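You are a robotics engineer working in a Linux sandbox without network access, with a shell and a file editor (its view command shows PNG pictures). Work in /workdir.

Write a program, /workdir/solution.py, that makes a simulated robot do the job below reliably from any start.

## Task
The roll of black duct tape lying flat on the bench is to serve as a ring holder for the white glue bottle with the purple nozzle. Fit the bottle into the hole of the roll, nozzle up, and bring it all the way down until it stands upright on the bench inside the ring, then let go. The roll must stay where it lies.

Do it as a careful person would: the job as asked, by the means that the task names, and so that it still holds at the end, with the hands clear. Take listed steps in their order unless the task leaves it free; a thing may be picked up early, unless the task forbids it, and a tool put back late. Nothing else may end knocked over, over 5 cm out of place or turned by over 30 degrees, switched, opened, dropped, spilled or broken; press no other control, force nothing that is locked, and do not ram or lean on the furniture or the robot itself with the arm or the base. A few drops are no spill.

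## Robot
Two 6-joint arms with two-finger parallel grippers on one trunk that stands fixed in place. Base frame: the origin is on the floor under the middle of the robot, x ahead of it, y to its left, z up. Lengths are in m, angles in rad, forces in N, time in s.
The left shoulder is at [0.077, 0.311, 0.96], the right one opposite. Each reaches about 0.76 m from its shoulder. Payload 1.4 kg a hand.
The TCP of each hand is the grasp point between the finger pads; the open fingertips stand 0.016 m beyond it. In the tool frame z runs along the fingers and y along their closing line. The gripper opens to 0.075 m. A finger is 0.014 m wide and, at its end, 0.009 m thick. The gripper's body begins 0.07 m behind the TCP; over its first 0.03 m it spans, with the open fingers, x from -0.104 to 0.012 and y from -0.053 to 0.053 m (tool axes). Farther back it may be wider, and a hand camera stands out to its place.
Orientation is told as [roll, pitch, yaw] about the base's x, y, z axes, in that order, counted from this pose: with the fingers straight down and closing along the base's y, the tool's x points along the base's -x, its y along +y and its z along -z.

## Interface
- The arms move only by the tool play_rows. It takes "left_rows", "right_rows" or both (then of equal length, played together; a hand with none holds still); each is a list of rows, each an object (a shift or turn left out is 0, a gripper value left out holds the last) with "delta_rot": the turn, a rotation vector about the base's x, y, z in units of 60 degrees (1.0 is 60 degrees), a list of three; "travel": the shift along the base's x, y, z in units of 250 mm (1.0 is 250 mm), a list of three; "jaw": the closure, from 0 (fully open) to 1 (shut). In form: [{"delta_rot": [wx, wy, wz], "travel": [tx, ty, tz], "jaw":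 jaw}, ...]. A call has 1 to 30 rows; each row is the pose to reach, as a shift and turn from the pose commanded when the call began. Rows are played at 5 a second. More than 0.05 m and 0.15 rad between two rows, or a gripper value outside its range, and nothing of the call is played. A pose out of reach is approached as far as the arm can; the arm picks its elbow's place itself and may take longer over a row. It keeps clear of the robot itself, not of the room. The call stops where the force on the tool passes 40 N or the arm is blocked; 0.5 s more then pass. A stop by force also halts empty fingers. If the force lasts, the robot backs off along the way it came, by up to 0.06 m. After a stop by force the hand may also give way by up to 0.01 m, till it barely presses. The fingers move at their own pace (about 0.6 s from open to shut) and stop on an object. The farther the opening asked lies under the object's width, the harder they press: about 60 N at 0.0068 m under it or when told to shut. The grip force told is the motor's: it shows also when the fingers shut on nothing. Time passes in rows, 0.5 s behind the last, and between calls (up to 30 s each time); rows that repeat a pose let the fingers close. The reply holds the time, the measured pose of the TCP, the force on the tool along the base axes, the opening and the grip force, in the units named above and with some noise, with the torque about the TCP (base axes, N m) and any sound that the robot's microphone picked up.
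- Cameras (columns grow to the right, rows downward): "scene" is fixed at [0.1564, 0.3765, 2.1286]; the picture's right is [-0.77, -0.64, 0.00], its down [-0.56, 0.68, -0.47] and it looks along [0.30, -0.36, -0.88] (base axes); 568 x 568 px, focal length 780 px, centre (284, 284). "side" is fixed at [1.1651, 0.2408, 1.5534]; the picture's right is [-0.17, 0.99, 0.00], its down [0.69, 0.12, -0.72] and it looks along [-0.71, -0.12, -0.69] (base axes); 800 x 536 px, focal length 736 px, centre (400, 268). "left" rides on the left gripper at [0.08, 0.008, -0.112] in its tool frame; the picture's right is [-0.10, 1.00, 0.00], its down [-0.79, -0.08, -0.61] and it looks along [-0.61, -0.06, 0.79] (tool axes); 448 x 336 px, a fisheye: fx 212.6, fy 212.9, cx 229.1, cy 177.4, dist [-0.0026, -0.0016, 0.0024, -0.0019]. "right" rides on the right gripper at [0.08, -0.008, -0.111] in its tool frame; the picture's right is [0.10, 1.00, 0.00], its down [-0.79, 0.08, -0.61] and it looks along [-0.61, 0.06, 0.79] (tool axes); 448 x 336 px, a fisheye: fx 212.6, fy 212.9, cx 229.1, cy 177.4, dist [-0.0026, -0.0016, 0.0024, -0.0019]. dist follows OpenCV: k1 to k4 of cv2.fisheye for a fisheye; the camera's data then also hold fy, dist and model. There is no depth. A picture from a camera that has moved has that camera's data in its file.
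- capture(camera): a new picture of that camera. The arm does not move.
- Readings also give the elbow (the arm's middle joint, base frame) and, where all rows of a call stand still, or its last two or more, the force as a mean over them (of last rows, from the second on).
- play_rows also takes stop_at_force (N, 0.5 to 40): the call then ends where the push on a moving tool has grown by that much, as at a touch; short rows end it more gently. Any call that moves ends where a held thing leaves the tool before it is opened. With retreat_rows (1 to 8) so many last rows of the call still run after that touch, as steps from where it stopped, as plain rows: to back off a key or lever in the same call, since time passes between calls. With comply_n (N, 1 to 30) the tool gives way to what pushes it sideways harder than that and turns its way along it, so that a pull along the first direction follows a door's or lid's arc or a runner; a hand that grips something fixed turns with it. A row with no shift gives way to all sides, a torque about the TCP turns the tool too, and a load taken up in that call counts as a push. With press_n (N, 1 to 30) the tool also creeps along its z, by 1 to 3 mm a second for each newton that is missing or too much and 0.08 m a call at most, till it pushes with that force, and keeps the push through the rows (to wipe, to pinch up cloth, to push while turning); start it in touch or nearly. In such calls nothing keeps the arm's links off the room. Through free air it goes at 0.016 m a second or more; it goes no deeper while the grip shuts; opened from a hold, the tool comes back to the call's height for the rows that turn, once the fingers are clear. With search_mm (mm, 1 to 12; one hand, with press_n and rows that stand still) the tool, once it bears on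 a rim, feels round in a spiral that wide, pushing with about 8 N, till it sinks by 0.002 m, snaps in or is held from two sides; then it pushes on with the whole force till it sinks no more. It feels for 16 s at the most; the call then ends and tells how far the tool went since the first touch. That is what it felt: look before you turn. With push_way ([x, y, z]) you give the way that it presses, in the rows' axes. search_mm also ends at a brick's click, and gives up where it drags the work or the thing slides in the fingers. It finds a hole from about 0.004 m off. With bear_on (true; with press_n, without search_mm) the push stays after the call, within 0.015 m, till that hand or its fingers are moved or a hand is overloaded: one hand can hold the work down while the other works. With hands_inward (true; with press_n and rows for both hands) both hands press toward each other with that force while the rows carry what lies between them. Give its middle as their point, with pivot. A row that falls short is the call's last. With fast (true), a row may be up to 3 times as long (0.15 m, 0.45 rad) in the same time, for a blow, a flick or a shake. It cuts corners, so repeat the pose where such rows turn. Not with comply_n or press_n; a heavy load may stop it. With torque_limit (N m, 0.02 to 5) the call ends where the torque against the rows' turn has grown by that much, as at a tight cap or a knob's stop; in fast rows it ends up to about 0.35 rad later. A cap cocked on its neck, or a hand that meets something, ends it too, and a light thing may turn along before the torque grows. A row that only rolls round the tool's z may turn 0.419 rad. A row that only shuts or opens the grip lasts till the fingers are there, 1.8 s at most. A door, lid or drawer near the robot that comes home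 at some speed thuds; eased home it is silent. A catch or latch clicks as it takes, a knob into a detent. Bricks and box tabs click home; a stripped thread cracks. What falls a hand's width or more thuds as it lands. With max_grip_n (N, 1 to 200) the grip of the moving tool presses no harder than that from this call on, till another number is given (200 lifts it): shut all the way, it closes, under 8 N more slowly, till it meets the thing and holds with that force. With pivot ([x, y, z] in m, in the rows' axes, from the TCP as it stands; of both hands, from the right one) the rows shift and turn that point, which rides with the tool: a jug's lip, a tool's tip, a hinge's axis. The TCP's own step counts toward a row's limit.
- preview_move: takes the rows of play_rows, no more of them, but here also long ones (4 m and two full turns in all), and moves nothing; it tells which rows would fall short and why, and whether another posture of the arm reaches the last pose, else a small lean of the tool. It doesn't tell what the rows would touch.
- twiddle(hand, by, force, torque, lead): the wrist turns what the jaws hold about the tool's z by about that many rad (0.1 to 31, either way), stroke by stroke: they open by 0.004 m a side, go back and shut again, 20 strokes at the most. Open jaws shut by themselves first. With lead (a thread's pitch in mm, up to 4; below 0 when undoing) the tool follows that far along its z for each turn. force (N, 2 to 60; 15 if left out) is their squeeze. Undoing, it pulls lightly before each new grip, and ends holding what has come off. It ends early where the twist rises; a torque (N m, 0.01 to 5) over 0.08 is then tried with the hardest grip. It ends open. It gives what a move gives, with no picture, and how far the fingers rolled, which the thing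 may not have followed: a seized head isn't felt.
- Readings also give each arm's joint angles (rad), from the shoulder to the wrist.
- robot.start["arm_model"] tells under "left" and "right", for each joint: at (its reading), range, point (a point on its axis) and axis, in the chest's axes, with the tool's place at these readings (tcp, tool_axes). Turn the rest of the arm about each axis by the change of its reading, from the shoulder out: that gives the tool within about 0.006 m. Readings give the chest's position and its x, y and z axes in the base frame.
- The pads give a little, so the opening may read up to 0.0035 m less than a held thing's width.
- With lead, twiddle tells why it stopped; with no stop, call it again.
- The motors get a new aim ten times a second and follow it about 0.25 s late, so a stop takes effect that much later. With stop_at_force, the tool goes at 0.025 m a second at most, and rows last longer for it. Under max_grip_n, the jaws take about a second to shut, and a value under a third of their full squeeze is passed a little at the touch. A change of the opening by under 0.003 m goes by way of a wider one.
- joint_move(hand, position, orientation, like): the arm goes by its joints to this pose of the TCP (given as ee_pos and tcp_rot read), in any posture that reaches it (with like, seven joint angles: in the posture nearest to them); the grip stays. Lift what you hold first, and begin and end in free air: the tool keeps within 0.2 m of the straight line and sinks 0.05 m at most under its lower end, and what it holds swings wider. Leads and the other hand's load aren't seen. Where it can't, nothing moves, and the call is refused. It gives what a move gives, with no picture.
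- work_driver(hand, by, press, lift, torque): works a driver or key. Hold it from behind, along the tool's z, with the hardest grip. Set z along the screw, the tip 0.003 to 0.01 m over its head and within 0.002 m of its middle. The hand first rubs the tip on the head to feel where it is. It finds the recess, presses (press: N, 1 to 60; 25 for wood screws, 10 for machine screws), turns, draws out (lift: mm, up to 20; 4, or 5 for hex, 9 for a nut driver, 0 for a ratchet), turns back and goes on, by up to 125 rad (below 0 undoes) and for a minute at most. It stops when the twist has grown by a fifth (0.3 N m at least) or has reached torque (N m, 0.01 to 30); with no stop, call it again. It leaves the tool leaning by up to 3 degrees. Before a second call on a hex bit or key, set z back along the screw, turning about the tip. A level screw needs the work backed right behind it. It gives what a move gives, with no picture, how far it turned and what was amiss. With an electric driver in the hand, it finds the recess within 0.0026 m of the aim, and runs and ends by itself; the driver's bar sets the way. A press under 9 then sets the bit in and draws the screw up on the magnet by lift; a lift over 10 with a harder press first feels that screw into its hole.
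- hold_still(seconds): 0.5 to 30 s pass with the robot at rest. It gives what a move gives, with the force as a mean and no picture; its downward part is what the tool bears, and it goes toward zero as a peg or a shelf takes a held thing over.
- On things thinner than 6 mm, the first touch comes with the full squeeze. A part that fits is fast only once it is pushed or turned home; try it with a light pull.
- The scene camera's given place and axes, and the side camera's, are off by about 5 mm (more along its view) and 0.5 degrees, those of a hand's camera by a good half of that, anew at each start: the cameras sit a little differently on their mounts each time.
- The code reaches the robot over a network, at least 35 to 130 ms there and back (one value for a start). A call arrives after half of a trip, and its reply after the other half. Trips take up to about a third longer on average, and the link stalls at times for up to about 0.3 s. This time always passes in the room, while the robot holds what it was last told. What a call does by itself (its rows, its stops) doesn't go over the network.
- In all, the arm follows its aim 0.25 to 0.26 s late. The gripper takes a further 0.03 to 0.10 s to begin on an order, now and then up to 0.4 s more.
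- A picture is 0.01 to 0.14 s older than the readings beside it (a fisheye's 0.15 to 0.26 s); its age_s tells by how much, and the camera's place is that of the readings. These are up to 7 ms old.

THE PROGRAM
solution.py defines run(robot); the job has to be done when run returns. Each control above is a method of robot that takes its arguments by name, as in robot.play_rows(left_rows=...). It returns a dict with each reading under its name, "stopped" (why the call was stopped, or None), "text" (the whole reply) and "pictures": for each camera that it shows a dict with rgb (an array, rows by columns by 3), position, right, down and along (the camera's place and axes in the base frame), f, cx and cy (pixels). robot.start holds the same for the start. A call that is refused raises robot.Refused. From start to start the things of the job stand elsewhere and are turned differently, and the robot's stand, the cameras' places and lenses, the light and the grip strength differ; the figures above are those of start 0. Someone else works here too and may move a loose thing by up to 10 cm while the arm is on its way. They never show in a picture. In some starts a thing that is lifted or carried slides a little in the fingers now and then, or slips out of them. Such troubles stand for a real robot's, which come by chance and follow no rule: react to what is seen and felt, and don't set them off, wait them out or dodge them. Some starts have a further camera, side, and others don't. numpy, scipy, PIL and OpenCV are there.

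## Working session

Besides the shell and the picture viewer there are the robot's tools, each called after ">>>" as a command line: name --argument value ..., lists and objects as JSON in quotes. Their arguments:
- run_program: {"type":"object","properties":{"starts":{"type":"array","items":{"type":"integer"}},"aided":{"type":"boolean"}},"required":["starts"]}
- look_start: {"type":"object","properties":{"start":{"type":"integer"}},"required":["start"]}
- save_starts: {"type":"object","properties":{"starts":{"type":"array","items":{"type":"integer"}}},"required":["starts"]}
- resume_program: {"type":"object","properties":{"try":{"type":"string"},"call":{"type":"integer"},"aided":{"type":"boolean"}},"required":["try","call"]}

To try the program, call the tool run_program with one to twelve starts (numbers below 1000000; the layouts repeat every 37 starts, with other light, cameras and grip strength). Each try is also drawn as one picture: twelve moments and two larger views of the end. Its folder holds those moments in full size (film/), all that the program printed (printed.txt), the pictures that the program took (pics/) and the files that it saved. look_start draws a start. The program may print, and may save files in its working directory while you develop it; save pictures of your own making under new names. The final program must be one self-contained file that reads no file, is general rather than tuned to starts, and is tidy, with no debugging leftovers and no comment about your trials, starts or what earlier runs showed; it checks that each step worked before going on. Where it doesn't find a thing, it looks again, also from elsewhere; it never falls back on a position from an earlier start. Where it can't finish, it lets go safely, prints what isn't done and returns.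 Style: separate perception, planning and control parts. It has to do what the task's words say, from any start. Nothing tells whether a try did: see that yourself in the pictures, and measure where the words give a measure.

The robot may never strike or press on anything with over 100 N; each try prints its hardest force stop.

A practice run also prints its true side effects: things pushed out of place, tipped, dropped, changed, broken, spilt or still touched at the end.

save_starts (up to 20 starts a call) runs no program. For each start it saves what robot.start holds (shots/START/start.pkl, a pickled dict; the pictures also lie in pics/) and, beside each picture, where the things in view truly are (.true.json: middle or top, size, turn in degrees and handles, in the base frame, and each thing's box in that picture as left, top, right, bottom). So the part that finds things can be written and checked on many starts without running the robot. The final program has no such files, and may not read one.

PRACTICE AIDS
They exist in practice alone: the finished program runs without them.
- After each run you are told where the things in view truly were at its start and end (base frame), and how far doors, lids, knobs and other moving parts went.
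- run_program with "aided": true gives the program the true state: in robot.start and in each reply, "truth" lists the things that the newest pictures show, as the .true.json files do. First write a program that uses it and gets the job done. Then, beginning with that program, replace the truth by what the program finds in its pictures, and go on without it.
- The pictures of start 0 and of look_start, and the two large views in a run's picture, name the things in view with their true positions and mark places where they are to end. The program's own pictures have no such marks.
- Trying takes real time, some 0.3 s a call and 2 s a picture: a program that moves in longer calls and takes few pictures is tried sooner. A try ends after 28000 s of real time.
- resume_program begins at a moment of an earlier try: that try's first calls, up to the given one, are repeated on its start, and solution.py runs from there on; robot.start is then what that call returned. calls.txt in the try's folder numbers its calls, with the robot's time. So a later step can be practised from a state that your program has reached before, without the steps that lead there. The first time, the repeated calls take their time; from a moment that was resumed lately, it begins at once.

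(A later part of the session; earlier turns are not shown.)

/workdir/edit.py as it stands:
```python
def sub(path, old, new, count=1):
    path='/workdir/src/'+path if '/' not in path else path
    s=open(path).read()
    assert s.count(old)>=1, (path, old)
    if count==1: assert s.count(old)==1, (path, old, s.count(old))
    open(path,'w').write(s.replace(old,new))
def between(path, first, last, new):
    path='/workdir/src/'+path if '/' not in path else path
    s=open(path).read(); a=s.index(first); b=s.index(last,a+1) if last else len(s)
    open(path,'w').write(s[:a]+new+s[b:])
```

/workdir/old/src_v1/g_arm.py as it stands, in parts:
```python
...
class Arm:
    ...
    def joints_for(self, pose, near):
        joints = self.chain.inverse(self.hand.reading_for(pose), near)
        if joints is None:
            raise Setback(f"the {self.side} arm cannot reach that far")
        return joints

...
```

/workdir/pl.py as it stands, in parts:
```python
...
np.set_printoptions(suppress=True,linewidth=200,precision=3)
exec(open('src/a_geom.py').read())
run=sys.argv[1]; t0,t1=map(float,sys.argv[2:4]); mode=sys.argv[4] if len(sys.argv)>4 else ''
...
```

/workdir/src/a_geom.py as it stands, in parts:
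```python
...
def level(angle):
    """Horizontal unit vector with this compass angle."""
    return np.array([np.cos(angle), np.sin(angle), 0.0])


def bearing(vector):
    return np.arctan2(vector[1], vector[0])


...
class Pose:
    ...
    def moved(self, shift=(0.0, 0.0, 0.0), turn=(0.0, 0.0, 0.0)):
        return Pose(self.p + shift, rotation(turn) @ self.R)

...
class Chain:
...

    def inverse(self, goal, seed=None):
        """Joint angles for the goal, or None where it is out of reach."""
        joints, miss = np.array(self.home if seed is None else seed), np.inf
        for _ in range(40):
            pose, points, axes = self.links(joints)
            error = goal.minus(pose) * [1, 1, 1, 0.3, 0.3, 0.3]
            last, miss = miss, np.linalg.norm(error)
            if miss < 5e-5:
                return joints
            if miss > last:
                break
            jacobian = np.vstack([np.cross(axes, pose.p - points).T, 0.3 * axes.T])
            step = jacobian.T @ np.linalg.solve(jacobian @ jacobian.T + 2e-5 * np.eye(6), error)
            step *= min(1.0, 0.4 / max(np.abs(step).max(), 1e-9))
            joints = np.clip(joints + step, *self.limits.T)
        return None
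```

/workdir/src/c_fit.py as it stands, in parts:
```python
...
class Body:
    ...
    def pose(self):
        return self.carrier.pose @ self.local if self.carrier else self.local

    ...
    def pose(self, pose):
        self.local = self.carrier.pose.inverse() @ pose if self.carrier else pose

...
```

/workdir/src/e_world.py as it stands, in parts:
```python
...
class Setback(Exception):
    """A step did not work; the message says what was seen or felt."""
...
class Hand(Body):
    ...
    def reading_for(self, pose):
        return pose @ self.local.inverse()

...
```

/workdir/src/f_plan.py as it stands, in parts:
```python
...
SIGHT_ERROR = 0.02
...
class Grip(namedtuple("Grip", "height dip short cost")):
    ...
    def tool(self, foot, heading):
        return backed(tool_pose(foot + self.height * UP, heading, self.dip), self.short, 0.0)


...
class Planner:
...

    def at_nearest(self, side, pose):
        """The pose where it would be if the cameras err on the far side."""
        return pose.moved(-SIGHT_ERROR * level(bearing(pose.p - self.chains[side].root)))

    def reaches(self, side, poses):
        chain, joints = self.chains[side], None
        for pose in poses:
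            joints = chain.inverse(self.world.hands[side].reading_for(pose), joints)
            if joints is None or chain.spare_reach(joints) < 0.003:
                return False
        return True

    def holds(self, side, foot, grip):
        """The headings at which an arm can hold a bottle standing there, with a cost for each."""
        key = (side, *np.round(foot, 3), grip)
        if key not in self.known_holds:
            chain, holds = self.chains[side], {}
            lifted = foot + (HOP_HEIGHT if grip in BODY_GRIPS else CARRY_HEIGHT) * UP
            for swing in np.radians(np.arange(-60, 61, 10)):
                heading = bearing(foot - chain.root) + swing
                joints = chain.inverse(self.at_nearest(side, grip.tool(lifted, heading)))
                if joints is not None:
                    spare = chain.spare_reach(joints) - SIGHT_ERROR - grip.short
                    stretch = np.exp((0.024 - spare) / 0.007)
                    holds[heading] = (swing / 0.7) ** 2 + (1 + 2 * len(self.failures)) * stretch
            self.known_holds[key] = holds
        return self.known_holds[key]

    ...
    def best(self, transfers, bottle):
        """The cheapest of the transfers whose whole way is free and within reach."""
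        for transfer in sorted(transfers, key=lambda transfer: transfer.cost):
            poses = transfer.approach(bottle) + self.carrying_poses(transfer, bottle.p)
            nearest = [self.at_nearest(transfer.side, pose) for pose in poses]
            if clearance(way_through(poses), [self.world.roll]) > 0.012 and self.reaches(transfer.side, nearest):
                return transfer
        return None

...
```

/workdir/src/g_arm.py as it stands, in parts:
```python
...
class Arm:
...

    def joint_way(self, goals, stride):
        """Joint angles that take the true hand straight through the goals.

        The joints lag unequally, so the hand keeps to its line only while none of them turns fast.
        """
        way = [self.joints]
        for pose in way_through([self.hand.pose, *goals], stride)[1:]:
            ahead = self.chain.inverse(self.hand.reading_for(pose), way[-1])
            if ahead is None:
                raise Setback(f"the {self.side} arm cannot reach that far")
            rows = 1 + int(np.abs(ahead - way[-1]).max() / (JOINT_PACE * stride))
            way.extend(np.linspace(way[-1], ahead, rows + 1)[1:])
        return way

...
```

>>> run_program --starts '[67,1029,1214,1251,1183,1000,1002,1012,1013,1030,1032,1024]' --aided true

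```text
start 67: the program ran to its end; ended at 251 s after 119 calls; force stops 0; side effects: none; picture: runs/036_start67/film.png
truly, at the start (base frame, m): glue bottle middle [0.803, 0.075, 0.887], turned -75.0 degrees; strand board bench top middle [1.117, -0.4, 0.791], turned -90.0 degrees; duct tape roll middle [0.731, -0.065, 0.825], turned -52.0 degrees
truly, at the end (base frame, m): glue bottle middle [0.732, -0.064, 0.887], turned -158.0 degrees; strand board bench top middle [1.117, -0.4, 0.791], turned -90.0 degrees; duct tape roll middle [0.731, -0.065, 0.825], turned -52.0 degrees; oil dish middle [0.255, -0.575, 0.82], turned -90.0 degrees; paint brush middle [0.41, -0.63, 0.808], turned 94.0 degrees; pencil middle [0.475, -0.605, 0.804], turned -98.0 degrees; beeswax block middle [0.325, -0.69, 0.811], turned -78.0 degrees; seam roller middle [0.669, -0.451, 0.812], turned -122.0 degrees
truly, parts that move: pliers handle turns from 0 (shut) to 28 (open) degrees: 0 at the start, 0 to 0 on the way, 0 at the end; roller wheel turns from 0 (shut) to 360 (open) degrees: -0.2 at the start, -0.2 to -0.2 on the way, -0.2 at the end; tape release button slides from 0 (shut) to 3 (open) mm: -0 at the start, -0 to -0 on the way, -0 at the end
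left h0.141 dip0 -17>-53 to [0.7  0.03] c170.4
left h0.141 dip15 -3>-43 to [0.7  0.03] c15.3
right h0.084 dip20 27>19 to [ 0.74 -0.07] c12.4
Done: the bottle stands upright on the bench inside the roll.

start 1029: the program ran to its end; ended at 255 s after 117 calls; force stops 0; side effects: none; picture: runs/036_start1029/film.png
truly, at the start (base frame, m): glue bottle middle [0.803, 0.075, 0.887], turned -75.0 degrees; strand board bench top middle [1.117, -0.4, 0.791], turned -90.0 degrees; duct tape roll middle [0.731, -0.065, 0.825], turned -52.0 degrees
truly, at the end (base frame, m): glue bottle middle [0.732, -0.065, 0.887], turned -158.0 degrees; strand board bench top middle [1.117, -0.4, 0.791], turned -90.0 degrees; duct tape roll middle [0.731, -0.065, 0.825], turned -52.0 degrees; oil dish middle [0.255, -0.575, 0.82], turned -90.0 degrees; paint brush middle [0.41, -0.63, 0.808], turned 94.0 degrees; pencil middle [0.475, -0.605, 0.804], turned -98.0 degrees; beeswax block middle [0.325, -0.69, 0.811], turned -78.0 degrees; seam roller middle [0.669, -0.451, 0.812], turned -122.0 degrees; eraser middle [0.525, -0.68, 0.806], turned -65.0 degrees
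truly, parts that move: pliers handle turns from 0 (shut) to 28 (open) degrees: 0 at the start, 0 to 0 on the way, 0 at the end; roller wheel turns from 0 (shut) to 360 (open) degrees: -0.2 at the start, -0.2 to -0.2 on the way, -0.2 at the end; tape release button slides from 0 (shut) to 3 (open) mm: -0 at the start, -0 to -0 on the way, -0 at the end
left h0.141 dip0 -17>-53 to [0.69 0.03] c39.6
left h0.141 dip15 -3>-43 to [0.69 0.03] c6.8
right h0.084 dip20 28>20 to [ 0.73 -0.06] c2.5
Done: the bottle stands upright on the bench inside the roll.

start 1214: the program ran to its end; ended at 246 s after 118 calls; force stops 0; side effects: none; picture: runs/036_start1214/film.png
truly, at the start (base frame, m): glue bottle middle [0.803, 0.075, 0.887], turned -75.0 degrees; strand board bench top middle [1.117, -0.4, 0.791], turned -90.0 degrees; duct tape roll middle [0.731, -0.065, 0.825], turned -52.0 degrees
truly, at the end (base frame, m): glue bottle middle [0.732, -0.065, 0.887], turned -160.0 degrees; strand board bench top middle [1.117, -0.4, 0.791], turned -90.0 degrees; duct tape roll middle [0.731, -0.065, 0.825], turned -52.0 degrees; oil dish middle [0.255, -0.575, 0.82], turned -90.0 degrees; paint brush middle [0.41, -0.63, 0.808], turned 94.0 degrees; pencil middle [0.475, -0.605, 0.804], turned -98.0 degrees; beeswax block middle [0.325, -0.69, 0.811], turned -78.0 degrees; seam roller middle [0.669, -0.451, 0.812], turned -122.0 degrees
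truly, parts that move: pliers handle turns from 0 (shut) to 28 (open) degrees: 0 at the start, 0 to 0 on the way, 0 at the end; roller wheel turns from 0 (shut) to 360 (open) degrees: -0.2 at the start, -0.2 to -0.2 on the way, -0.2 at the end; tape release button slides from 0 (shut) to 3 (open) mm: -0 at the start, -0 to -0 on the way, -0 at the end
left h0.141 dip0 -17>-53 to [0.69 0.03] c61.1
left h0.141 dip15 -4>-44 to [0.69 0.03] c7.1
right h0.084 dip20 27>19 to [ 0.73 -0.06] c2.8
Done: the bottle stands upright on the bench inside the roll.

start 1251: the program ran to its end; ended at 238 s after 117 calls; force stops 0; side effects: none; picture: runs/036_start1251/film.png
truly, at the start (base frame, m): glue bottle middle [0.803, 0.075, 0.887], turned -75.0 degrees; strand board bench top middle [1.117, -0.4, 0.791], turned -90.0 degrees; duct tape roll middle [0.731, -0.065, 0.825], turned -52.0 degrees
truly, at the end (base frame, m): glue bottle middle [0.732, -0.066, 0.887], turned -158.0 degrees; strand board bench top middle [1.117, -0.4, 0.791], turned -90.0 degrees; duct tape roll middle [0.731, -0.065, 0.825], turned -52.0 degrees; oil dish middle [0.255, -0.575, 0.82], turned -90.0 degrees; paint brush middle [0.41, -0.63, 0.808], turned 94.0 degrees; pencil middle [0.475, -0.605, 0.804], turned -98.0 degrees; beeswax block middle [0.325, -0.69, 0.811], turned -78.0 degrees; seam roller middle [0.669, -0.451, 0.812], turned -122.0 degrees
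truly, parts that move: pliers handle turns from 0 (shut) to 28 (open) degrees: 0 at the start, 0 to 0 on the way, 0 at the end; roller wheel turns from 0 (shut) to 360 (open) degrees: -0.2 at the start, -0.2 to -0.2 on the way, -0.2 at the end; tape release button slides from 0 (shut) to 3 (open) mm: -0 at the start, -0 to -0 on the way, -0 at the end
left h0.141 dip0 -17>-54 to [0.69 0.02] c59.9
left h0.141 dip15 -4>-44 to [0.69 0.02] c6.6
right h0.084 dip20 27>19 to [ 0.73 -0.07] c2.0
Done: the bottle stands upright on the bench inside the roll.

start 1183: the program ran to its end; ended at 339 s after 143 calls; force stops 0; side effects: none; picture: runs/036_start1183/film.png
truly, at the start (base frame, m): glue bottle middle [0.667, 0.211, 0.887], turned -88.0 degrees; strand board bench top middle [1.117, -0.4, 0.791], turned -90.0 degrees; duct tape roll middle [0.726, -0.052, 0.825], turned -52.0 degrees
truly, at the end (base frame, m): glue bottle middle [0.726, -0.054, 0.887], turned -163.0 degrees; strand board bench top middle [1.117, -0.4, 0.791], turned -90.0 degrees; duct tape roll middle [0.726, -0.052, 0.825], turned -52.0 degrees; oil dish middle [0.255, -0.575, 0.82], turned -90.0 degrees; paint brush middle [0.41, -0.63, 0.808], turned 94.0 degrees; pencil middle [0.475, -0.605, 0.804], turned -98.0 degrees; beeswax block middle [0.325, -0.69, 0.811], turned -78.0 degrees; seam roller middle [0.669, -0.451, 0.812], turned -122.0 degrees
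truly, parts that move: pliers handle turns from 0 (shut) to 28 (open) degrees: 0 at the start, 0 to 0 on the way, 0 at the end; roller wheel turns from 0 (shut) to 360 (open) degrees: -0.2 at the start, -0.2 to -0.2 on the way, -0.2 at the end; tape release button slides from 0 (shut) to 3 (open) mm: -0 at the start, -0 to -0 on the way, -0 at the end
left h0.141 dip15 21>-44 to [0.69 0.02] c13.1
Setback: the grip closed from 0.029 m to 0.010 m
left h0.141 dip15 8>-44 to [0.69 0.02] c13.1
right h0.084 dip20 27>19 to [ 0.74 -0.06] c8.7
Setback: the grip closed from 0.041 m to 0.032 m
right h0.084 dip20 27>19 to [ 0.74 -0.06] c9.6
Done: the bottle stands upright on the bench inside the roll.

start 1000: the program ran to its end; ended at 161 s after 80 calls; force stops 0; side effects: none; picture: runs/036_start1000/film.png
truly, at the start (base frame, m): glue bottle middle [0.749, -0.083, 0.887], turned -173.0 degrees; strand board bench top middle [1.067, -0.45, 0.791], turned -90.0 degrees; duct tape roll middle [0.627, -0.107, 0.825], turned -52.0 degrees; pliers handle middle [0.654, -0.32, 0.809], turned to 0.0 degrees (shut 0.0, open 28.0)
truly, at the end (base frame, m): glue bottle middle [0.629, -0.108, 0.887], turned -162.0 degrees; strand board bench top middle [1.067, -0.45, 0.791], turned -90.0 degrees; duct tape roll middle [0.627, -0.107, 0.825], turned -52.0 degrees; oil dish middle [0.205, -0.625, 0.82], turned -90.0 degrees; paint brush middle [0.36, -0.68, 0.808], turned 94.0 degrees; pencil middle [0.425, -0.655, 0.804], turned -98.0 degrees; seam roller middle [0.619, -0.501, 0.812], turned -122.0 degrees; pliers handle middle [0.654, -0.32, 0.809], turned to 0.0 degrees (shut 0.0, open 28.0); roller wheel middle [0.658, -0.439, 0.816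], turned to -0.2 degrees (shut 0.0, open 360.0)
truly, parts that move: pliers handle turns from 0 (shut) to 28 (open) degrees: 0 at the start, 0 to 0 on the way, 0 at the end; roller wheel turns from 0 (shut) to 360 (open) degrees: -0.2 at the start, -0.2 to -0.2 on the way, -0.2 at the end
right h0.141 dip15 17>35 to [ 0.67 -0.01] c8.7
right h0.084 dip25 25>19 to [ 0.64 -0.11] c0.2
Done: the bottle stands upright on the bench inside the roll.

start 1002: the program ran to its end; ended at 185 s after 89 calls; force stops 0; side effects: none; picture: runs/036_start1002/film.png
truly, at the start (base frame, m): glue bottle middle [0.631, 0.09, 0.887], turned 99.0 degrees; strand board bench top middle [1.117, -0.4, 0.791], turned -90.0 degrees; duct tape roll middle [0.679, -0.06, 0.825], turned -52.0 degrees
truly, at the end (base frame, m): glue bottle middle [0.68, -0.059, 0.887], turned 26.0 degrees; strand board bench top middle [1.117, -0.4, 0.791], turned -90.0 degrees; duct tape roll middle [0.679, -0.06, 0.825], turned -52.0 degrees; oil dish middle [0.255, -0.575, 0.82], turned -90.0 degrees; paint brush middle [0.41, -0.63, 0.808], turned 94.0 degrees; pencil middle [0.475, -0.605, 0.804], turned -98.0 degrees; beeswax block middle [0.325, -0.69, 0.811], turned -78.0 degrees; seam roller middle [0.669, -0.451, 0.812], turned -122.0 degrees
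truly, parts that move: pliers handle turns from 0 (shut) to 28 (open) degrees: 0 at the start, 0 to 0 on the way, 0 at the end; roller wheel turns from 0 (shut) to 360 (open) degrees: -0.2 at the start, -0.2 to -0.2 on the way, -0.2 at the end
left h0.141 dip25 10>-55 to [0.64 0.02] c5.5
right h0.084 dip25 29>20 to [ 0.69 -0.07] c0.2
Done: the bottle stands upright on the bench inside the roll.

start 1012: the program ran to its end; ended at 171 s after 86 calls; force stops 0; side effects: none; picture: runs/036_start1012/film.png
truly, at the start (base frame, m): glue bottle middle [0.75, 0.158, 0.887], turned -122.0 degrees; strand board bench top middle [1.117, -0.45, 0.791], turned -90.0 degrees; duct tape roll middle [0.703, -0.151, 0.825], turned -52.0 degrees
truly, at the end (base frame, m): glue bottle middle [0.703, -0.15, 0.887], turned -164.0 degrees; strand board bench top middle [1.117, -0.45, 0.791], turned -90.0 degrees; duct tape roll middle [0.703, -0.151, 0.825], turned -52.0 degrees; oil dish middle [0.255, -0.625, 0.82], turned -90.0 degrees; paint brush middle [0.41, -0.68, 0.808], turned 94.0 degrees; pencil middle [0.475, -0.655, 0.804], turned -98.0 degrees
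truly, parts that move: pliers handle turns from 0 (shut) to 28 (open) degrees: 0 at the start, 0 to 0 on the way, 0 at the end; roller wheel turns from 0 (shut) to 360 (open) degrees: -0.2 at the start, -0.2 to -0.2 on the way, -0.2 at the end; tape release button slides from 0 (shut) to 3 (open) mm: -0 at the start, -0 to -0 on the way, -0 at the end; measuring tape slides from 0 (shut) to 50 (open) mm: 44 at the start, 44 to 44 on the way, 44 at the end
left h0.141 dip15 -11>-41 to [ 0.67 -0.06] c5.8
right h0.084 dip25 21>13 to [ 0.71 -0.15] c0.1
Done: the bottle stands upright on the bench inside the roll.

start 1013: the program ran to its end; ended at 159 s after 79 calls; force stops 0; side effects: none; picture: runs/036_start1013/film.png
truly, at the start (base frame, m): glue bottle middle [0.639, -0.025, 0.887], turned -55.0 degrees; strand board bench top middle [1.067, -0.45, 0.791], turned -90.0 degrees; duct tape roll middle [0.638, -0.149, 0.825], turned -52.0 degrees; pliers handle middle [0.654, -0.32, 0.809], turned to 0.0 degrees (shut 0.0, open 28.0)
truly, at the end (base frame, m): glue bottle middle [0.64, -0.149, 0.887], turned -8.0 degrees; strand board bench top middle [1.067, -0.45, 0.791], turned -90.0 degrees; duct tape roll middle [0.638, -0.149, 0.825], turned -52.0 degrees; oil dish middle [0.205, -0.625, 0.82], turned -90.0 degrees; paint brush middle [0.36, -0.68, 0.808], turned 94.0 degrees; pencil middle [0.425, -0.655, 0.804], turned -98.0 degrees; seam roller middle [0.619, -0.501, 0.812], turned -122.0 degrees; pliers handle middle [0.654, -0.32, 0.809], turned to 0.0 degrees (shut 0.0, open 28.0); roller wheel middle [0.658, -0.439, 0.816], turned to -0.2 degrees (shut 0.0, open 360.0); pliers middle [0.68, -0.323, 0.808],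 turned -121.0 degrees
truly, parts that move: pliers handle turns from 0 (shut) to 28 (open) degrees: 0 at the start, 0 to 0 on the way, 0 at the end; roller wheel turns from 0 (shut) to 360 (open) degrees: -0.2 at the start, -0.2 to -0.2 on the way, -0.2 at the end; tape release button slides from 0 (shut) to 3 (open) mm: -0 at the start, -0 to -0 on the way, -0 at the end
right h0.141 dip25 15>33 to [ 0.63 -0.06] c5.3
right h0.084 dip25 -17>4 to [ 0.64 -0.16] c2.4
Done: the bottle stands upright on the bench inside the roll.

start 1030: the program ran to its end; ended at 334 s after 139 calls; force stops 0; side effects: none; picture: runs/036_start1030/film.png
truly, at the start (base frame, m): glue bottle middle [0.74, 0.048, 0.887], turned 134.0 degrees; strand board bench top middle [1.067, -0.4, 0.791], turned -90.0 degrees; duct tape roll middle [0.681, -0.104, 0.825], turned -52.0 degrees; pliers handle middle [0.654, -0.27, 0.809], turned to 0.0 degrees (shut 0.0, open 28.0)
truly, at the end (base frame, m): glue bottle middle [0.684, -0.104, 0.887], turned -173.0 degrees; strand board bench top middle [1.067, -0.4, 0.791], turned -90.0 degrees; duct tape roll middle [0.681, -0.104, 0.825], turned -52.0 degrees; oil dish middle [0.205, -0.575, 0.82], turned -90.0 degrees; paint brush middle [0.36, -0.63, 0.808], turned 94.0 degrees; pencil middle [0.425, -0.605, 0.804], turned -98.0 degrees; seam roller middle [0.619, -0.451, 0.812], turned -122.0 degrees; beeswax block middle [0.275, -0.69, 0.811], turned -78.0 degrees; roller wheel middle [0.658, -0.389, 0.816], turned to -0.2 degrees (shut 0.0, open 360.0); pliers handle middle [0.654, -0.27, 0.809], turned to 0.0 degrees (shut 0.0, open 28.0); eraser middle [0.475, -0.68, 0.806], turned -65.0 degrees
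truly, parts that move: pliers handle turns from 0 (shut) to 28 (open) degrees: 0 at the start, 0 to 0 on the way, 0 at the end; roller wheel turns from 0 (shut) to 360 (open) degrees: -0.2 at the start, -0.2 to -0.2 on the way, -0.2 at the end; measuring tape slides from 0 (shut) to 50 (open) mm: 50 at the start, 44 to 50 on the way, 50 at the end; tape release button slides from 0 (shut) to 3 (open) mm: -0 at the start, -0 to -0 on the way, -0 at the end
left h0.141 dip5 -30>-17 to [ 0.65 -0.01] c9.4
right h0.084 dip20 -14>8 to [ 0.69 -0.1 ] c4.8
Setback: the grip closed from 0.047 m to 0.043 m
right h0.084 dip20 -4>18 to [ 0.69 -0.1 ] c3.0
Setback: the grip closed from 0.047 m to 0.043 m
right h0.084 dip20 -4>18 to [ 0.69 -0.1 ] c1.5
Done: the bottle stands upright on the bench inside the roll.

start 1032: the program ran to its end; ended at 166 s after 82 calls; force stops 0; side effects: none; picture: runs/036_start1032/film.png
truly, at the start (base frame, m): glue bottle middle [0.723, 0.09, 0.887], turned 8.0 degrees; strand board bench top middle [1.067, -0.4, 0.791], turned -90.0 degrees; duct tape roll middle [0.68, -0.068, 0.825], turned -52.0 degrees; pliers handle middle [0.654, -0.27, 0.809], turned to 0.0 degrees (shut 0.0, open 28.0); pliers middle [0.68, -0.273, 0.808], turned -121.0 degrees
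truly, at the end (base frame, m): glue bottle middle [0.68, -0.068, 0.887], turned 21.0 degrees; strand board bench top middle [1.067, -0.4, 0.791], turned -90.0 degrees; duct tape roll middle [0.68, -0.068, 0.825], turned -52.0 degrees; oil dish middle [0.205, -0.575, 0.82], turned -90.0 degrees; paint brush middle [0.36, -0.63, 0.808], turned 94.0 degrees; pencil middle [0.425, -0.605, 0.804], turned -98.0 degrees; seam roller middle [0.619, -0.451, 0.812], turned -122.0 degrees; beeswax block middle [0.275, -0.69, 0.811], turned -78.0 degrees; roller wheel middle [0.658, -0.389, 0.816], turned to -0.2 degrees (shut 0.0, open 360.0); pliers handle middle [0.654, -0.27, 0.809], turned to 0.0 degrees (shut 0.0, open 28.0); eraser middle [0.475, -0.68, 0.806], turned -65.0 degrees
truly, parts that move: pliers handle turns from 0 (shut) to 28 (open) degrees: 0 at the start, 0 to 0 on the way, 0 at the end; roller wheel turns from 0 (shut) to 360 (open) degrees: -0.2 at the start, -0.2 to -0.2 on the way, -0.2 at the end; tape release button slides from 0 (shut) to 3 (open) mm: -0 at the start, -0 to -0 on the way, -0 at the end; measuring tape slides from 0 (shut) to 50 (open) mm: 44 at the start, 44 to 44 on the way, 44 at the end
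left h0.141 dip15 -27>-5 to [0.65 0.03] c4.6
right h0.084 dip25 29>21 to [ 0.68 -0.06] c0.1
Done: the bottle stands upright on the bench inside the roll.

start 1024: the program ran to its end; ended at 104 s after 49 calls; force stops 0; side effects: none; picture: runs/036_start1024/film.png
truly, at the start (base frame, m): glue bottle middle [0.63, 0.067, 0.887], turned -15.0 degrees; strand board bench top middle [1.067, -0.4, 0.791], turned -90.0 degrees; duct tape roll middle [0.669, -0.072, 0.825], turned -52.0 degrees
truly, at the end (base frame, m): glue bottle middle [0.67, -0.072, 0.887], turned 8.0 degrees; strand board bench top middle [1.067, -0.4, 0.791], turned -90.0 degrees; duct tape roll middle [0.669, -0.072, 0.825], turned -52.0 degrees; oil dish middle [0.205, -0.575, 0.82], turned -90.0 degrees; paint brush middle [0.36, -0.63, 0.808], turned 94.0 degrees; pencil middle [0.425, -0.605, 0.804], turned -98.0 degrees; seam roller middle [0.62, -0.451, 0.812], turned -122.0 degrees; beeswax block middle [0.275, -0.69, 0.811], turned -78.0 degrees; roller wheel middle [0.659, -0.388, 0.816], turned to -0.2 degrees (shut 0.0, open 360.0); pliers handle middle [0.654, -0.27, 0.809], turned to 0.0 degrees (shut 0.0, open 28.0); eraser middle [0.475, -0.68, 0.806], turned -65.0 degrees; pliers middle [0.68, -0.273, 0.808], turned -120.0 degrees
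truly, parts that move: pliers handle turns from 0 (shut) to 28 (open) degrees: 0 at the start, 0 to 0 on the way, 0 at the end; roller wheel turns from 0 (shut) to 360 (open) degrees: -0.2 at the start, -0.2 to -0.2 on the way, -0.2 at the end
right h0.084 dip20 2>20 to [ 0.67 -0.08] c2.5
Done: the bottle stands upright on the bench inside the roll.
```

```bash
cd /workdir && for d in runs/036_*; do echo -n "$d "; grep -E "spare" $d/trace.txt | sed 's/np.float64//g; s/.*spare//' | tr -d "\n'(){}"; echo; done; cut -c1-170 runs/036_start1030/trace.txt | sed -n 18,75p
```

```text
runs/036_start1000  left: 86.1, right: 18.9 right: 32.1 right: 54.1, left: 114.6 right: 35.3 right: 130.8
runs/036_start1002  right: 97.8, left: 66.3 left: 43.1 left: 127.3, right: 63.2 right: 46.6, left: 170.5 right: 70.3
runs/036_start1012  right: 97.6, left: 25.6 left: 26.3 left: 98.0, right: 77.1 right: 67.6 right: 82.9
runs/036_start1013  left: 88.1, right: 61.6 right: 70.4 right: 58.3, left: 82.2 right: 69.7 right: 129.2
runs/036_start1024  left: 105.7, right: 28.0 right: 39.7, left: 235.6 right: 79.7
runs/036_start1029  right: 105.1, left: 3.2 left: 14.7 left: 38.2, right: 73.4 left: 43.2 left: 120.2, right: 25.8 right: 16.1 right: 29.0
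runs/036_start1030  right: 80.3, left: 33.1 left: 45.5 left: 41.4, right: 41.1 right: 45.3 right: 57.7, left: 26.6 right: 61.6 right: 56.0, left: 176.4 right: 62.5, left: 198.8 right: 94.0
runs/036_start1032  right: 43.6, left: 41.9 left: 53.9 left: 173.9, right: 67.4 right: 52.1 right: 74.9
runs/036_start1183  right: 73.1, left: 105.3 left: 108.7, right: 73.1 left: 56.9 left: 139.2, right: 30.4 right: 25.3, left: 147.5 right: 15.0 right: 27.8
runs/036_start1214  right: 100.8, left: 2.1 left: 14.3 left: 36.3, right: 71.4 left: 38.7 left: 118.3, right: 26.4 right: 12.7 right: 32.2
runs/036_start1251  right: 102.4, left: 7.3 left: 17.2 left: 41.9, right: 70.9 left: 41.4 left: 120.1, right: 24.9 right: 13.5 right: 24.6
runs/036_start67  right: 98.0, left: 3.7 left: 15.2 left: 35.0, right: 79.3 left: 35.7 left: 115.4, right: 25.2 right: 19.3 right: 37.8
  72.0    true [0.644, -0.012, 0.888] 145.0 2 [0.681, -0.104, 0.825] op [0.0288, 0.0752]
  72.0 look6 0.51/210 0.68/85 0.37/118 0.51/206 off [-37.7  90.6  -0.1] err [-1.2 -0.2 -0.7] yaw -0 tilt 0.9/2  l:d0.30 1.7mm 0.5 r:d0.10 0.2mm 0.0
  72.0 release 
  83.0    true [0.646, -0.014, 0.887] 145.0 0 [0.681, -0.104, 0.825] op [0.0748, 0.0752]
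  83.0 look7 0.47/155 0.71/71 0.45/141 0.51/206 off [-37.   89.2  -0.1] err [-2.1 -0.4  0.4] yaw 0 tilt 0.3/0  l:d0.44 3.0mm 0.7 r:d0.10 0.1mm 0.0
  83.0 do_transfer right h0.084 dip20 -14>8 to [ 0.69 -0.1 ] c4.8
  98.0 pick_up 
 106.9 follow_moves False [('b', np.float64(3.1)), ('r', np.float64(0.8))]
 106.9 look8 0.51/147 0.51/32 0.62/175 0.50/143 off [-37.2  90.2   0.1] err [-2.2  0.2  0.6] yaw 2 tilt 0.0/0  l:d1.00 15.2mm 3.3 r:d1.00 8.8mm 3.6
 116.3 look9 0.49/137 0.50/27 0.49/278 0.70/98 off [-38.   91.5   0.2] err [-3.   1.6  0.7] yaw 1 tilt 0.0/0  l:d0.10 0.1mm 0.1 r:d0.48 3.4mm 0.4
 121.7 look10 0.43/66 0.53/19 0.39/278 0.66/98 off [-38.   91.4   0. ] err [-2.9  1.4  0.5] yaw 1 tilt 0.1/0  l:d0.10 0.1mm 0.1 r:d0.33 1.9mm 0.2
 128.1  ! pick_up the grip closed from 0.047 m to 0.043 m
 128.1    spare {'left': np.float64(41.4), 'right': np.float64(41.1)}
 128.1    true [0.647, -0.014, 0.901] 155.0 0 [0.681, -0.104, 0.825] op [0.0748, 0.0428]
 128.1  ! do_transfer the grip closed from 0.047 m to 0.043 m
 128.1 let_go 
 128.1 put_down_safely 
 128.1 look11 0.42/89 0.53/28 0.44/243 0.52/139 off [-36.9  90.7  13.1] err [-3.2  1.3 -0.4] yaw 0 tilt 0.5/0  l:d0.10 0.1mm 0.0 r:d0.33 1.0mm 0.4
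 128.1 set_down 
 135.2    spare {'right': np.float64(45.3)}
 135.2    true [0.647, -0.014, 0.888] 155.0 1 [0.681, -0.104, 0.825] op [0.0748, 0.0428]
 135.2    true [0.647, -0.014, 0.888] 155.0 1 [0.681, -0.104, 0.825] op [0.0748, 0.0428]
 135.2 release 
 142.3    true [0.648, -0.013, 0.887] 155.0 0 [0.681, -0.104, 0.825] op [0.0748, 0.0748]
 156.4 find_things 
 156.4    true [0.648, -0.013, 0.887] 155.0 0 [0.681, -0.104, 0.825] op [0.0748, 0.0748]
 156.4 do_transfer right h0.084 dip20 -4>18 to [ 0.69 -0.1 ] c3.0
 165.3 pick_up 
 173.2 follow_moves False [('b', np.float64(0.5)), ('r', np.float64(0.0))]
 173.2 look12 0.47/162 0.37/36 0.63/196 0.48/151 off [-32.5  91.5  -0.1] err [0.5 0.4 0.4] yaw -0 tilt 0.0/0  l:d1.00 16.5mm 0.9 r:d1.00 12.5mm 5.6
 183.9 look13 0.48/161 0.41/36 0.51/279 0.68/104 off [-32.9  92.   -0. ] err [0.  1.1 0.5] yaw -1 tilt 0.0/0  l:d0.10 0.1mm 0.1 r:d0.48 1.9mm 0.5
 190.6 look14 0.33/105 0.48/22 0.46/282 0.67/126 off [-33.3  92.   -0.2] err [-0.3  1.1  0.3] yaw -1 tilt 0.1/0  l:d0.10 0.2mm 0.1 r:d0.33 1.3mm 0.6
 197.1  ! pick_up the grip closed from 0.047 m to 0.043 m
 197.1    spare {'right': np.float64(57.7), 'left': np.float64(26.6)}
 197.1    true [0.648, -0.012, 0.897] 165.0 0 [0.681, -0.104, 0.825] op [0.0748, 0.0429]
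 197.1  ! do_transfer the grip closed from 0.047 m to 0.043 m
 197.1 let_go 
 197.1 put_down_safely 
 197.1 look15 0.44/118 0.40/35 0.46/257 0.69/161 off [-33.5  93.3   9.8] err [0.2 1.2 0.3] yaw -1 tilt 0.5/0  l:d0.10 0.3mm 0.1 r:d0.29 2.1mm 1.0
 197.1 set_down 
 206.0    spare {'right': np.float64(61.6)}
 206.0    true [0.648, -0.012, 0.888] 165.0 1 [0.681, -0.104, 0.825] op [0.0748, 0.043]
 206.0    true [0.648, -0.012, 0.888] 165.0 1 [0.681, -0.104, 0.825] op [0.0748, 0.043]
 206.0 release 
 213.5    true [0.65, -0.011, 0.887] 165.0 0 [0.681, -0.104, 0.825] op [0.0748, 0.0748]
 228.1 find_things 
 228.1    true [0.65, -0.011, 0.887] 165.0 0 [0.681, -0.104, 0.825] op [0.0748, 0.0748]
 228.1 do_transfer right h0.084 dip20 -4>18 to [ 0.69 -0.1 ] c1.5
 235.7 pick_up 
 243.7 follow_moves False [('b', np.float64(0.4)), ('r', np.float64(0.0))]
 243.7 look16 0.50/132 0.60/36 0.62/180 0.45/202 off [-31.5  92.8   0. ] err [-0.5 -0.2  0.5] yaw 0 tilt 0.0/0  l:d1.00 18.7mm 2.4 r:d1.00 11.7mm 5.9
 254.9 look17 0.48/111 0.51/16 0.46/272 0.72/103 off [-32.8  93.5   0.1] err [-1.8  0.6  0.6] yaw -1 tilt 0.0/0  l:d0.10 0.1mm 0.1 r:d0.49 3.2mm 0.5
 261.5 look18 0.51/65 0.60/35 0.49/267 0.67/128 off [-33.1  94.1  -0.6] err [-1.9  1.  -0.1] yaw -0 tilt 0.1/0  l:d0.10 0.2mm 0.1 r:d0.33 1.9mm 0.8
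 267.5 look19 0.55/67 0.59/37 0.48/256 0.69/163 off [-31.4  95.2  13. ] err [-0.2  0.9  0.5] yaw -1 tilt 0.9/0  l:d0.10 0.2mm 0.1 r:d0.30 1.7mm 0.6
 267.5    spare {'right': np.float64(56.0), 'left': np.float64(176.4)}
 267.5    true [0.651, -0.01, 0.9] 166.0 0 [0.681, -0.104, 0.825] op [0.0748, 0.0425]
 278.2 look20 0.47/97 0.58/34 0.41/257 0.67/129 off [-30.1  95.3  10.9] err [-0.7  0.6  0.4] yaw -1 tilt 1.1/1  l:d0.10 0.2mm 0.1 r:d0.39 2.8mm 1.3
 283.7 look21 0.56/67 0.56/47 0.40/256 0.69/127 off [-29.7  95.4  11.3] err [-0.5  0.5  0.8] yaw -1 tilt 1.2/2  l:d0.78 4.9mm 1.2 r:d0.10 0.1mm 0.0
```

```bash
cd /workdir && cat stats.py | head -50; python stats.py 'runs/03[56]_*'
```

```text
import sys,glob,re,pickle,numpy as np
for run in [r for p in sys.argv[1:] for r in sorted(glob.glob('runs/'+p),key=lambda s:(s[:8],int(s.split('start')[1])))]:
    T=open(run+'/trace.txt').read().split('\n'); pr=open(run+'/printed.txt').read().strip().split('\n')
    P,S=pickle.load(open(run+'/plays.pkl','rb'))
    tr=[p['tr'] for p in P if p['tr'][0] and p['tr'][1]]
    out=''
    if tr:
        r0=np.array(tr[0][1]['centre']); rm=max(np.linalg.norm(np.array(r['centre'])-r0) for b,r in tr)
        b,r=tr[-1]; off=np.array(b['centre'])-r['centre']
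        over=[(b['centre'][2]-0.8873-0.0497) for b,r in tr if 0.008<np.hypot(*(np.array(b['centre'])-r['centre'])[:2])<0.065]
        hov=[np.hypot(*(np.array(b['centre'])-r['centre'])[:2]) for b,r in tr if np.hypot(*(np.array(b['centre'])-r['centre'])[:2])<0.03 and b['centre'][2]>0.937]
        out=f"roll{1000*rm:.0f} end{1000*np.hypot(*off[:2]):.0f} tilt{max(b['tilt'] for b,r in tr)} minz{1000*min(over,default=0.099):.0f} hov{[round(1000*h) for h in hov]}"
    L=[l for l in T if re.match(r'\s*[\d.]+ look',l)]
    ag=np.array([[float(x) for x in re.findall(r'(-?\d\.\d\d)/(\d+)',l)[k]] for l in L for k in range(4)]).reshape(-1,4,2)
    rl=ag[:,[1,3]].reshape(-1,2); bo=(ag[:,[0,2],0]*(ag[:,[0,2],1]+10)).sum(1)/(ag[:,[0,2],1].sum(1)+10)
    E=np.array([[float(x) for x in re.search(r'err \[(.*?)\]',l).group(1).split()] for l in L if 'err [' in l] or [[0,0,0]])
    print(run[5:],f"t{P[-1]['t']:.0f}",out,f"looks{len(L)} minroll{rl[rl[:,1]>60,0].min():.2f} minbot{bo.min():.2f} err{np.abs(E).max():.1f}",'stops',sum(bool(p['stopped']) for p in P),'setbacks',sum(l.startswith(('Setb','While')) for l in pr),pr[-1][:8])
```

```bash
cd /workdir && python stats.py '03[56]_*' 2>&1 | grep -v start67 | cut -c1-150; python - <<'E'
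from edit import *
sub('g_arm.py','''    def joint_way(self, goals, stride):''','''    def joints_for(self, pose, seed):
        """Joint angles for a true pose of the hand, or for one a little nearer where it is just out of reach."""
        for short in (0.0, 0.002, 0.004):
            joints = self.chain.inverse(self.hand.reading_for(self.chain.drawn_in(pose, short)), seed)
            if joints is not None:
                return joints
        raise Setback(f"the {self.side} arm cannot reach that far")

    def joint_way(self, goals, stride):''')
sub('g_arm.py','''            ahead = self.chain.inverse(self.hand.reading_for(pose), way[-1])
            if ahead is None:
                raise Setback(f"the {self.side} arm cannot reach that far")
''','''            ahead = self.joints_for(pose, way[-1])
''')
sub('a_geom.py','''    def inverse(self, goal, seed=None):''','''    def drawn_in(self, pose, length):
        """The pose shifted level toward the shoulder."""
        return pose.moved(-length * level(bearing(pose.p - self.root)))

    def inverse(self, goal, seed=None):''')
between('f_plan.py','    def at_nearest','    def reaches','')
sub('f_plan.py','self.at_nearest(side, grip.tool(lifted, heading))','chain.drawn_in(grip.tool(lifted, heading), SIGHT_ERROR)')
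sub('f_plan.py','[self.at_nearest(transfer.side, pose) for pose in poses]','[self.chains[transfer.side].drawn_in(pose, SIGHT_ERROR) for pose in poses]')
E
sed -n '/^BODY_GRIP, CAP_GRIP/,/def rest_pose/p' src/f_plan.py
```

```text
035_start30 t463 roll0 end1 tilt5 minz99 hov[2, 0] looks36 minroll0.28 minbot0.40 err3.8 stops 2 setbacks 3 Done: th
035_start36 t172 roll0 end2 tilt2 minz99 hov[2] looks19 minroll0.45 minbot0.41 err6.7 stops 0 setbacks 0 Done: th
Traceback (most recent call last):
  File "/workdir/stats.py", line 17, in <module>
    print(run[5:],f"t{P[-1]['t']:.0f}",out,f"looks{len(L)} minroll{rl[rl[:,1]>60,0].min():.2f} minbot{bo.min():.2f} err{np.abs(E).max():.1f}",'stops',
                                                                   ~~~~~~~~~~~~~~~~~~~~^^
ValueError: zero-size array to reduction operation minimum which has no identity
BODY_GRIP, CAP_GRIP = 0.084, BOTTLE.CAP_MIDDLE
MOST_SKEW = 0.55
OVER_BOTTLE = BOTTLE.height + 0.025
RETREAT = (0.11, 0.03)
CARRY_HEIGHT, HOP_HEIGHT, BESIDE_ROLL = 0.012, ROLL.HEIGHT + 0.022, 0.10
EASY_REACH = 0.67
# The fixed cameras may show the things this much farther off than they are.
SIGHT_ERROR = 0.02
STAGING_COST, CAP_INSERTION_COST, FAILURE_COST = 3.0, 50.0, 1.5


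class Grip(namedtuple("Grip", "height dip short cost")):
    """How high the fingers take the bottle, how they dip, and how far the TCP stays short of its axis."""

    def tool(self, foot, heading):
        return backed(tool_pose(foot + self.height * UP, heading, self.dip), self.short, 0.0)


BODY_GRIPS = [Grip(BODY_GRIP, 0.44, 0.0, 0.0), Grip(BODY_GRIP, 0.35, 0.0, 0.5), Grip(BODY_GRIP, 0.54, 0.0, 0.5)]
CAP_GRIPS = [Grip(CAP_GRIP, 0.44, 0.0, 0.0), Grip(CAP_GRIP, 0.26, 0.0, 0.5), Grip(CAP_GRIP, 0.09, 0.0, 1.5)]
FINGERTIP_GRIP = Grip(CAP_GRIP, 0.0, 0.012, 3.0)


class Transfer:
    """One way to take the bottle and set it down again, in the ring or at a better place."""

    def __init__(self, side, grip, heading, place, last_heading, cost):
        self.side, self.grip, self.cost = side, grip, cost
        self.heading, self.place, self.last_heading = heading, place, last_heading

    def approach(self, bottle):
        """Three poses: well back and above the bottle's tip, just before the bottle, and round it."""
        height = self.grip.height
        grasp = self.grip.tool(bottle.apply(height * UP) - height * UP, self.heading)
        return [backed(grasp, 0.13, OVER_BOTTLE - height), backed(grasp, 0.075, 0.005), backed(grasp, -0.002, 0.0)]


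def other(side):
    return SIDES[1 - SIDES.index(side)]


def way_through(poses, stride=0.03):
    return poses[:1] + [pose for a, b in zip(poses, poses[1:]) for pose in steps_between(a, b, stride)]


def hand_balls(poses):
    centres = np.concatenate([pose.apply(HandShape.BALLS[:, :3]) for pose in poses])
    return centres, np.tile(HandShape.BALLS[:, 3], len(poses))


def clearance(poses, things=(), other_hand=()):
    """Least room between a hand at these poses and the bench, the things and the other hand."""
    centres, radii = hand_balls(poses)
    room = centres[:, 2] - BENCH
    for thing in things:
        local = thing.pose.inverse().apply(centres)
        beside = np.maximum(np.hypot(local[:, 0], local[:, 1]) - thing.shape.rows[:, 1].max(), 0)
        room = np.minimum(room, np.hypot(beside, np.maximum(local[:, 2] - thing.shape.height, 0)))
    if other_hand:
        others, sizes = hand_balls(other_hand)
        gaps = np.linalg.norm(centres[:, None] - others, axis=-1) - sizes
        room = np.minimum(room, gaps.min(axis=1) - 0.025)
    return np.min(room - radii)


class Planner:
    def __init__(self, start, world):
        self.chains = {side: Chain(start, side) for side in SIDES}
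        self.world = world
        self.known_holds = {}
        self.failures = []

    def note_failure(self, transfer):
        """From now on that kind of grip costs more, and so does stretching an arm."""
        self.failures.append(transfer)
        self.known_holds.clear()

    def reaches(self, side, poses):
        chain, joints = self.chains[side], None
        for pose in poses:
            joints = chain.inverse(self.world.hands[side].reading_for(pose), joints)
            if joints is None or chain.spare_reach(joints) < 0.003:
                return False
        return True

    def holds(self, side, foot, grip):
        """The headings at which an arm can hold a bottle standing there, with a cost for each."""
        key = (side, *np.round(foot, 3), grip)
        if key not in self.known_holds:
            chain, holds = self.chains[side], {}
            lifted = foot + (HOP_HEIGHT if grip in BODY_GRIPS else CARRY_HEIGHT) * UP
            for swing in np.radians(np.arange(-60, 61, 10)):
                heading = bearing(foot - chain.root) + swing
                joints = chain.inverse(chain.drawn_in(grip.tool(lifted, heading), SIGHT_ERROR))
                if joints is not None:
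                    spare = chain.spare_reach(joints) - SIGHT_ERROR - grip.short
                    stretch = np.exp((0.024 - spare) / 0.007)
                    holds[heading] = (swing / 0.7) ** 2 + (1 + 2 * len(self.failures)) * stretch
            self.known_holds[key] = holds
        return self.known_holds[key]

    def transfers(self, grips, foot, place):
        for side, grip in product(SIDES, grips):
            failures = sum((failed.side, failed.grip.height) == (side, grip.height) for failed in self.failures)
            for heading, first_cost in self.holds(side, foot, grip).items():
                for last_heading, last_cost in self.holds(side, place, grip).items():
                    cost = grip.cost + first_cost + last_cost + 0.5 * (last_heading - heading) ** 2
                    yield Transfer(side, grip, heading, place, last_heading, cost + FAILURE_COST * failures)

    def beside_roll(self, foot):
        """Where the bottle, carried low from there, is raised to get over the rim."""
        roll = self.world.roll.pose.p
        return roll + (foot - roll) * min(1.0, BESIDE_ROLL / distance(foot, roll))

    def goes_into_ring(self, transfer):
        return distance(transfer.place, self.world.roll.pose.p) < ROLL.HOLE

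    def carrying_poses(self, transfer, foot):
        feet = [transfer.place + CARRY_HEIGHT * UP, transfer.place]
        if self.goes_into_ring(transfer):
            beside = self.beside_roll(foot)
            feet = [beside + CARRY_HEIGHT * UP, beside + HOP_HEIGHT * UP,
                    transfer.place + HOP_HEIGHT * UP, transfer.place]
        poses = [transfer.grip.tool(foot + CARRY_HEIGHT * UP, transfer.heading)]
        poses += [transfer.grip.tool(place, transfer.last_heading) for place in feet]
        return poses + [backed(poses[-1], *RETREAT)]

    def best(self, transfers, bottle):
        """The cheapest of the transfers whose whole way is free and within reach."""
        for transfer in sorted(transfers, key=lambda transfer: transfer.cost):
            poses = transfer.approach(bottle) + self.carrying_poses(transfer, bottle.p)
            nearest = [self.chains[transfer.side].drawn_in(pose, SIGHT_ERROR) for pose in poses]
            if clearance(way_through(poses), [self.world.roll]) > 0.012 and self.reaches(transfer.side, nearest):
                return transfer
        return None

    def insertion(self, bottle, grips):
        """The best way to put the bottle from this pose straight into the ring."""
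        transfers = []
        for transfer in self.transfers(grips, bottle.p, self.world.roll.pose.p):
            skew = abs(wrap(transfer.heading - bottle.yaw, np.pi))
            by_cap = transfer.grip in CAP_GRIPS
            transfer.cost += CAP_INSERTION_COST if by_cap else (skew / 0.3) ** 3
            if by_cap or skew < MOST_SKEW:
                transfers.append(transfer)
        return self.best(transfers, bottle)

    def stations(self, foot):
        """Where the bottle may be set down: on its line to the roll, and beside the roll in easier reach.

        The bench's front edge runs across the robot, so the bench goes at least as near as the things on it.
        """
        roll, beside = self.world.roll.pose.p, self.beside_roll(foot)
        nearest = min(foot[0], roll[0] - ROLL.CORE)
        berth = distance(beside, roll) - 0.005
        around = [roll + BESIDE_ROLL * level(angle) for angle in np.radians(np.arange(0, 360, 4))]
        safe = [place for place in around
                if place[0] > nearest and distance(np.linspace(foot, place, 20), roll).min() > berth]

        def effort(place):
            reach = max(EASY_REACH, *(distance(place, chain.root) for chain in self.chains.values()))
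            return reach + 0.1 * distance(foot, place)

        return [*np.linspace(foot, beside, 1 + int(distance(foot, beside) / 0.05)), *sorted(safe, key=effort)[:1]]

    def staging(self, bottle):
        """The best way to turn the bottle by its cap, or bring it nearer, for a grip on its body.

        Where one turn does not get it far enough round, the cost of a second one is added.
        """
        transfers = []
        for place, chain in product(self.stations(bottle.p), self.chains.values()):
            yaw = bearing(place - chain.root)
            sequel = self.insertion(upright(place, yaw), BODY_GRIPS)
            for transfer in self.transfers([*CAP_GRIPS, FINGERTIP_GRIP], bottle.p, place) if sequel else ():
                skew = abs(wrap(bottle.yaw + transfer.last_heading - transfer.heading - yaw, np.pi))
                transfer.cost += STAGING_COST + sequel.cost + 5 * distance(place, bottle.p)
                transfer.cost += (skew / 0.2) ** 2 if skew < 0.5 * MOST_SKEW else 2 * STAGING_COST + 4 * skew
                transfers.append(transfer)
        return self.best(transfers, bottle)

    def next_transfer(self):
        bottle = self.world.bottle.pose
        direct = self.insertion(bottle, BODY_GRIPS)
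        if direct and direct.cost < STAGING_COST:
            return direct
        options = [option for option in (direct, self.staging(bottle), self.insertion(bottle, CAP_GRIPS)) if option]
        if not options:
            raise Setback("no arm can take the bottle to the roll")
        return min(options, key=lambda option: option.cost)

    def rest_pose(self, side):
```

```bash
cd /workdir && ls && cat build.sh && wc -l src/*.py && ls runs | tail -30
```

```text
an1.py
an2.py
an3.py
an4.py
an5.py
base.py
build.sh
cal0.py
cal1.py
cal_ims.pkl
cal_poses.pkl
dbg.py
edit.py
exp1.py
exp2.py
exp3.py
exp4.py
mk_test.py
mont.py
old
pics
pl.py
reach.py
rep.py
runs
seq.py
shots
show.py
slips.py
solution.py
src
start0
stats.py
summ.py
t_abs.py
t_bare.py
t_cap.py
t_clear.py
t_down.py
t_find.py
t_find2.py
t_hue.py
t_moved.py
t_over.py
t_plan.py
t_reach.py
t_rect.py
t_res.py
t_slip.py
tune1.py
v
#!/bin/bash
cd /workdir
cat src/{a_geom,b_shapes,c_fit,d_find,e_world,f_plan,g_arm,h_job}.py > solution.py
[ "$1" = dbg ] && cat src/z_debug.py >> solution.py
python -c "import ast;ast.parse(open('solution.py').read())" && wc -l solution.py
  181 src/a_geom.py
  160 src/b_shapes.py
  208 src/c_fit.py
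  205 src/c_fit_old.py
   76 src/d_arm0.py
   79 src/d_find.py
  173 src/e_world.py
  234 src/f_plan.py
  120 src/g_arm.py
  281 src/h_job.py
  153 src/z_debug.py
 1870 total
030_start33
030_start34
030_start35
030_start36
032_start36
032_start73
035_start1029
035_start104
035_start1066
035_start1103
035_start1140
035_start1146
035_start1177
035_start1183
035_start30
035_start36
035_start67
035_start73
036_start1000
036_start1002
036_start1012
036_start1013
036_start1024
036_start1029
036_start1030
036_start1032
036_start1183
036_start1214
036_start1251
036_start67
```

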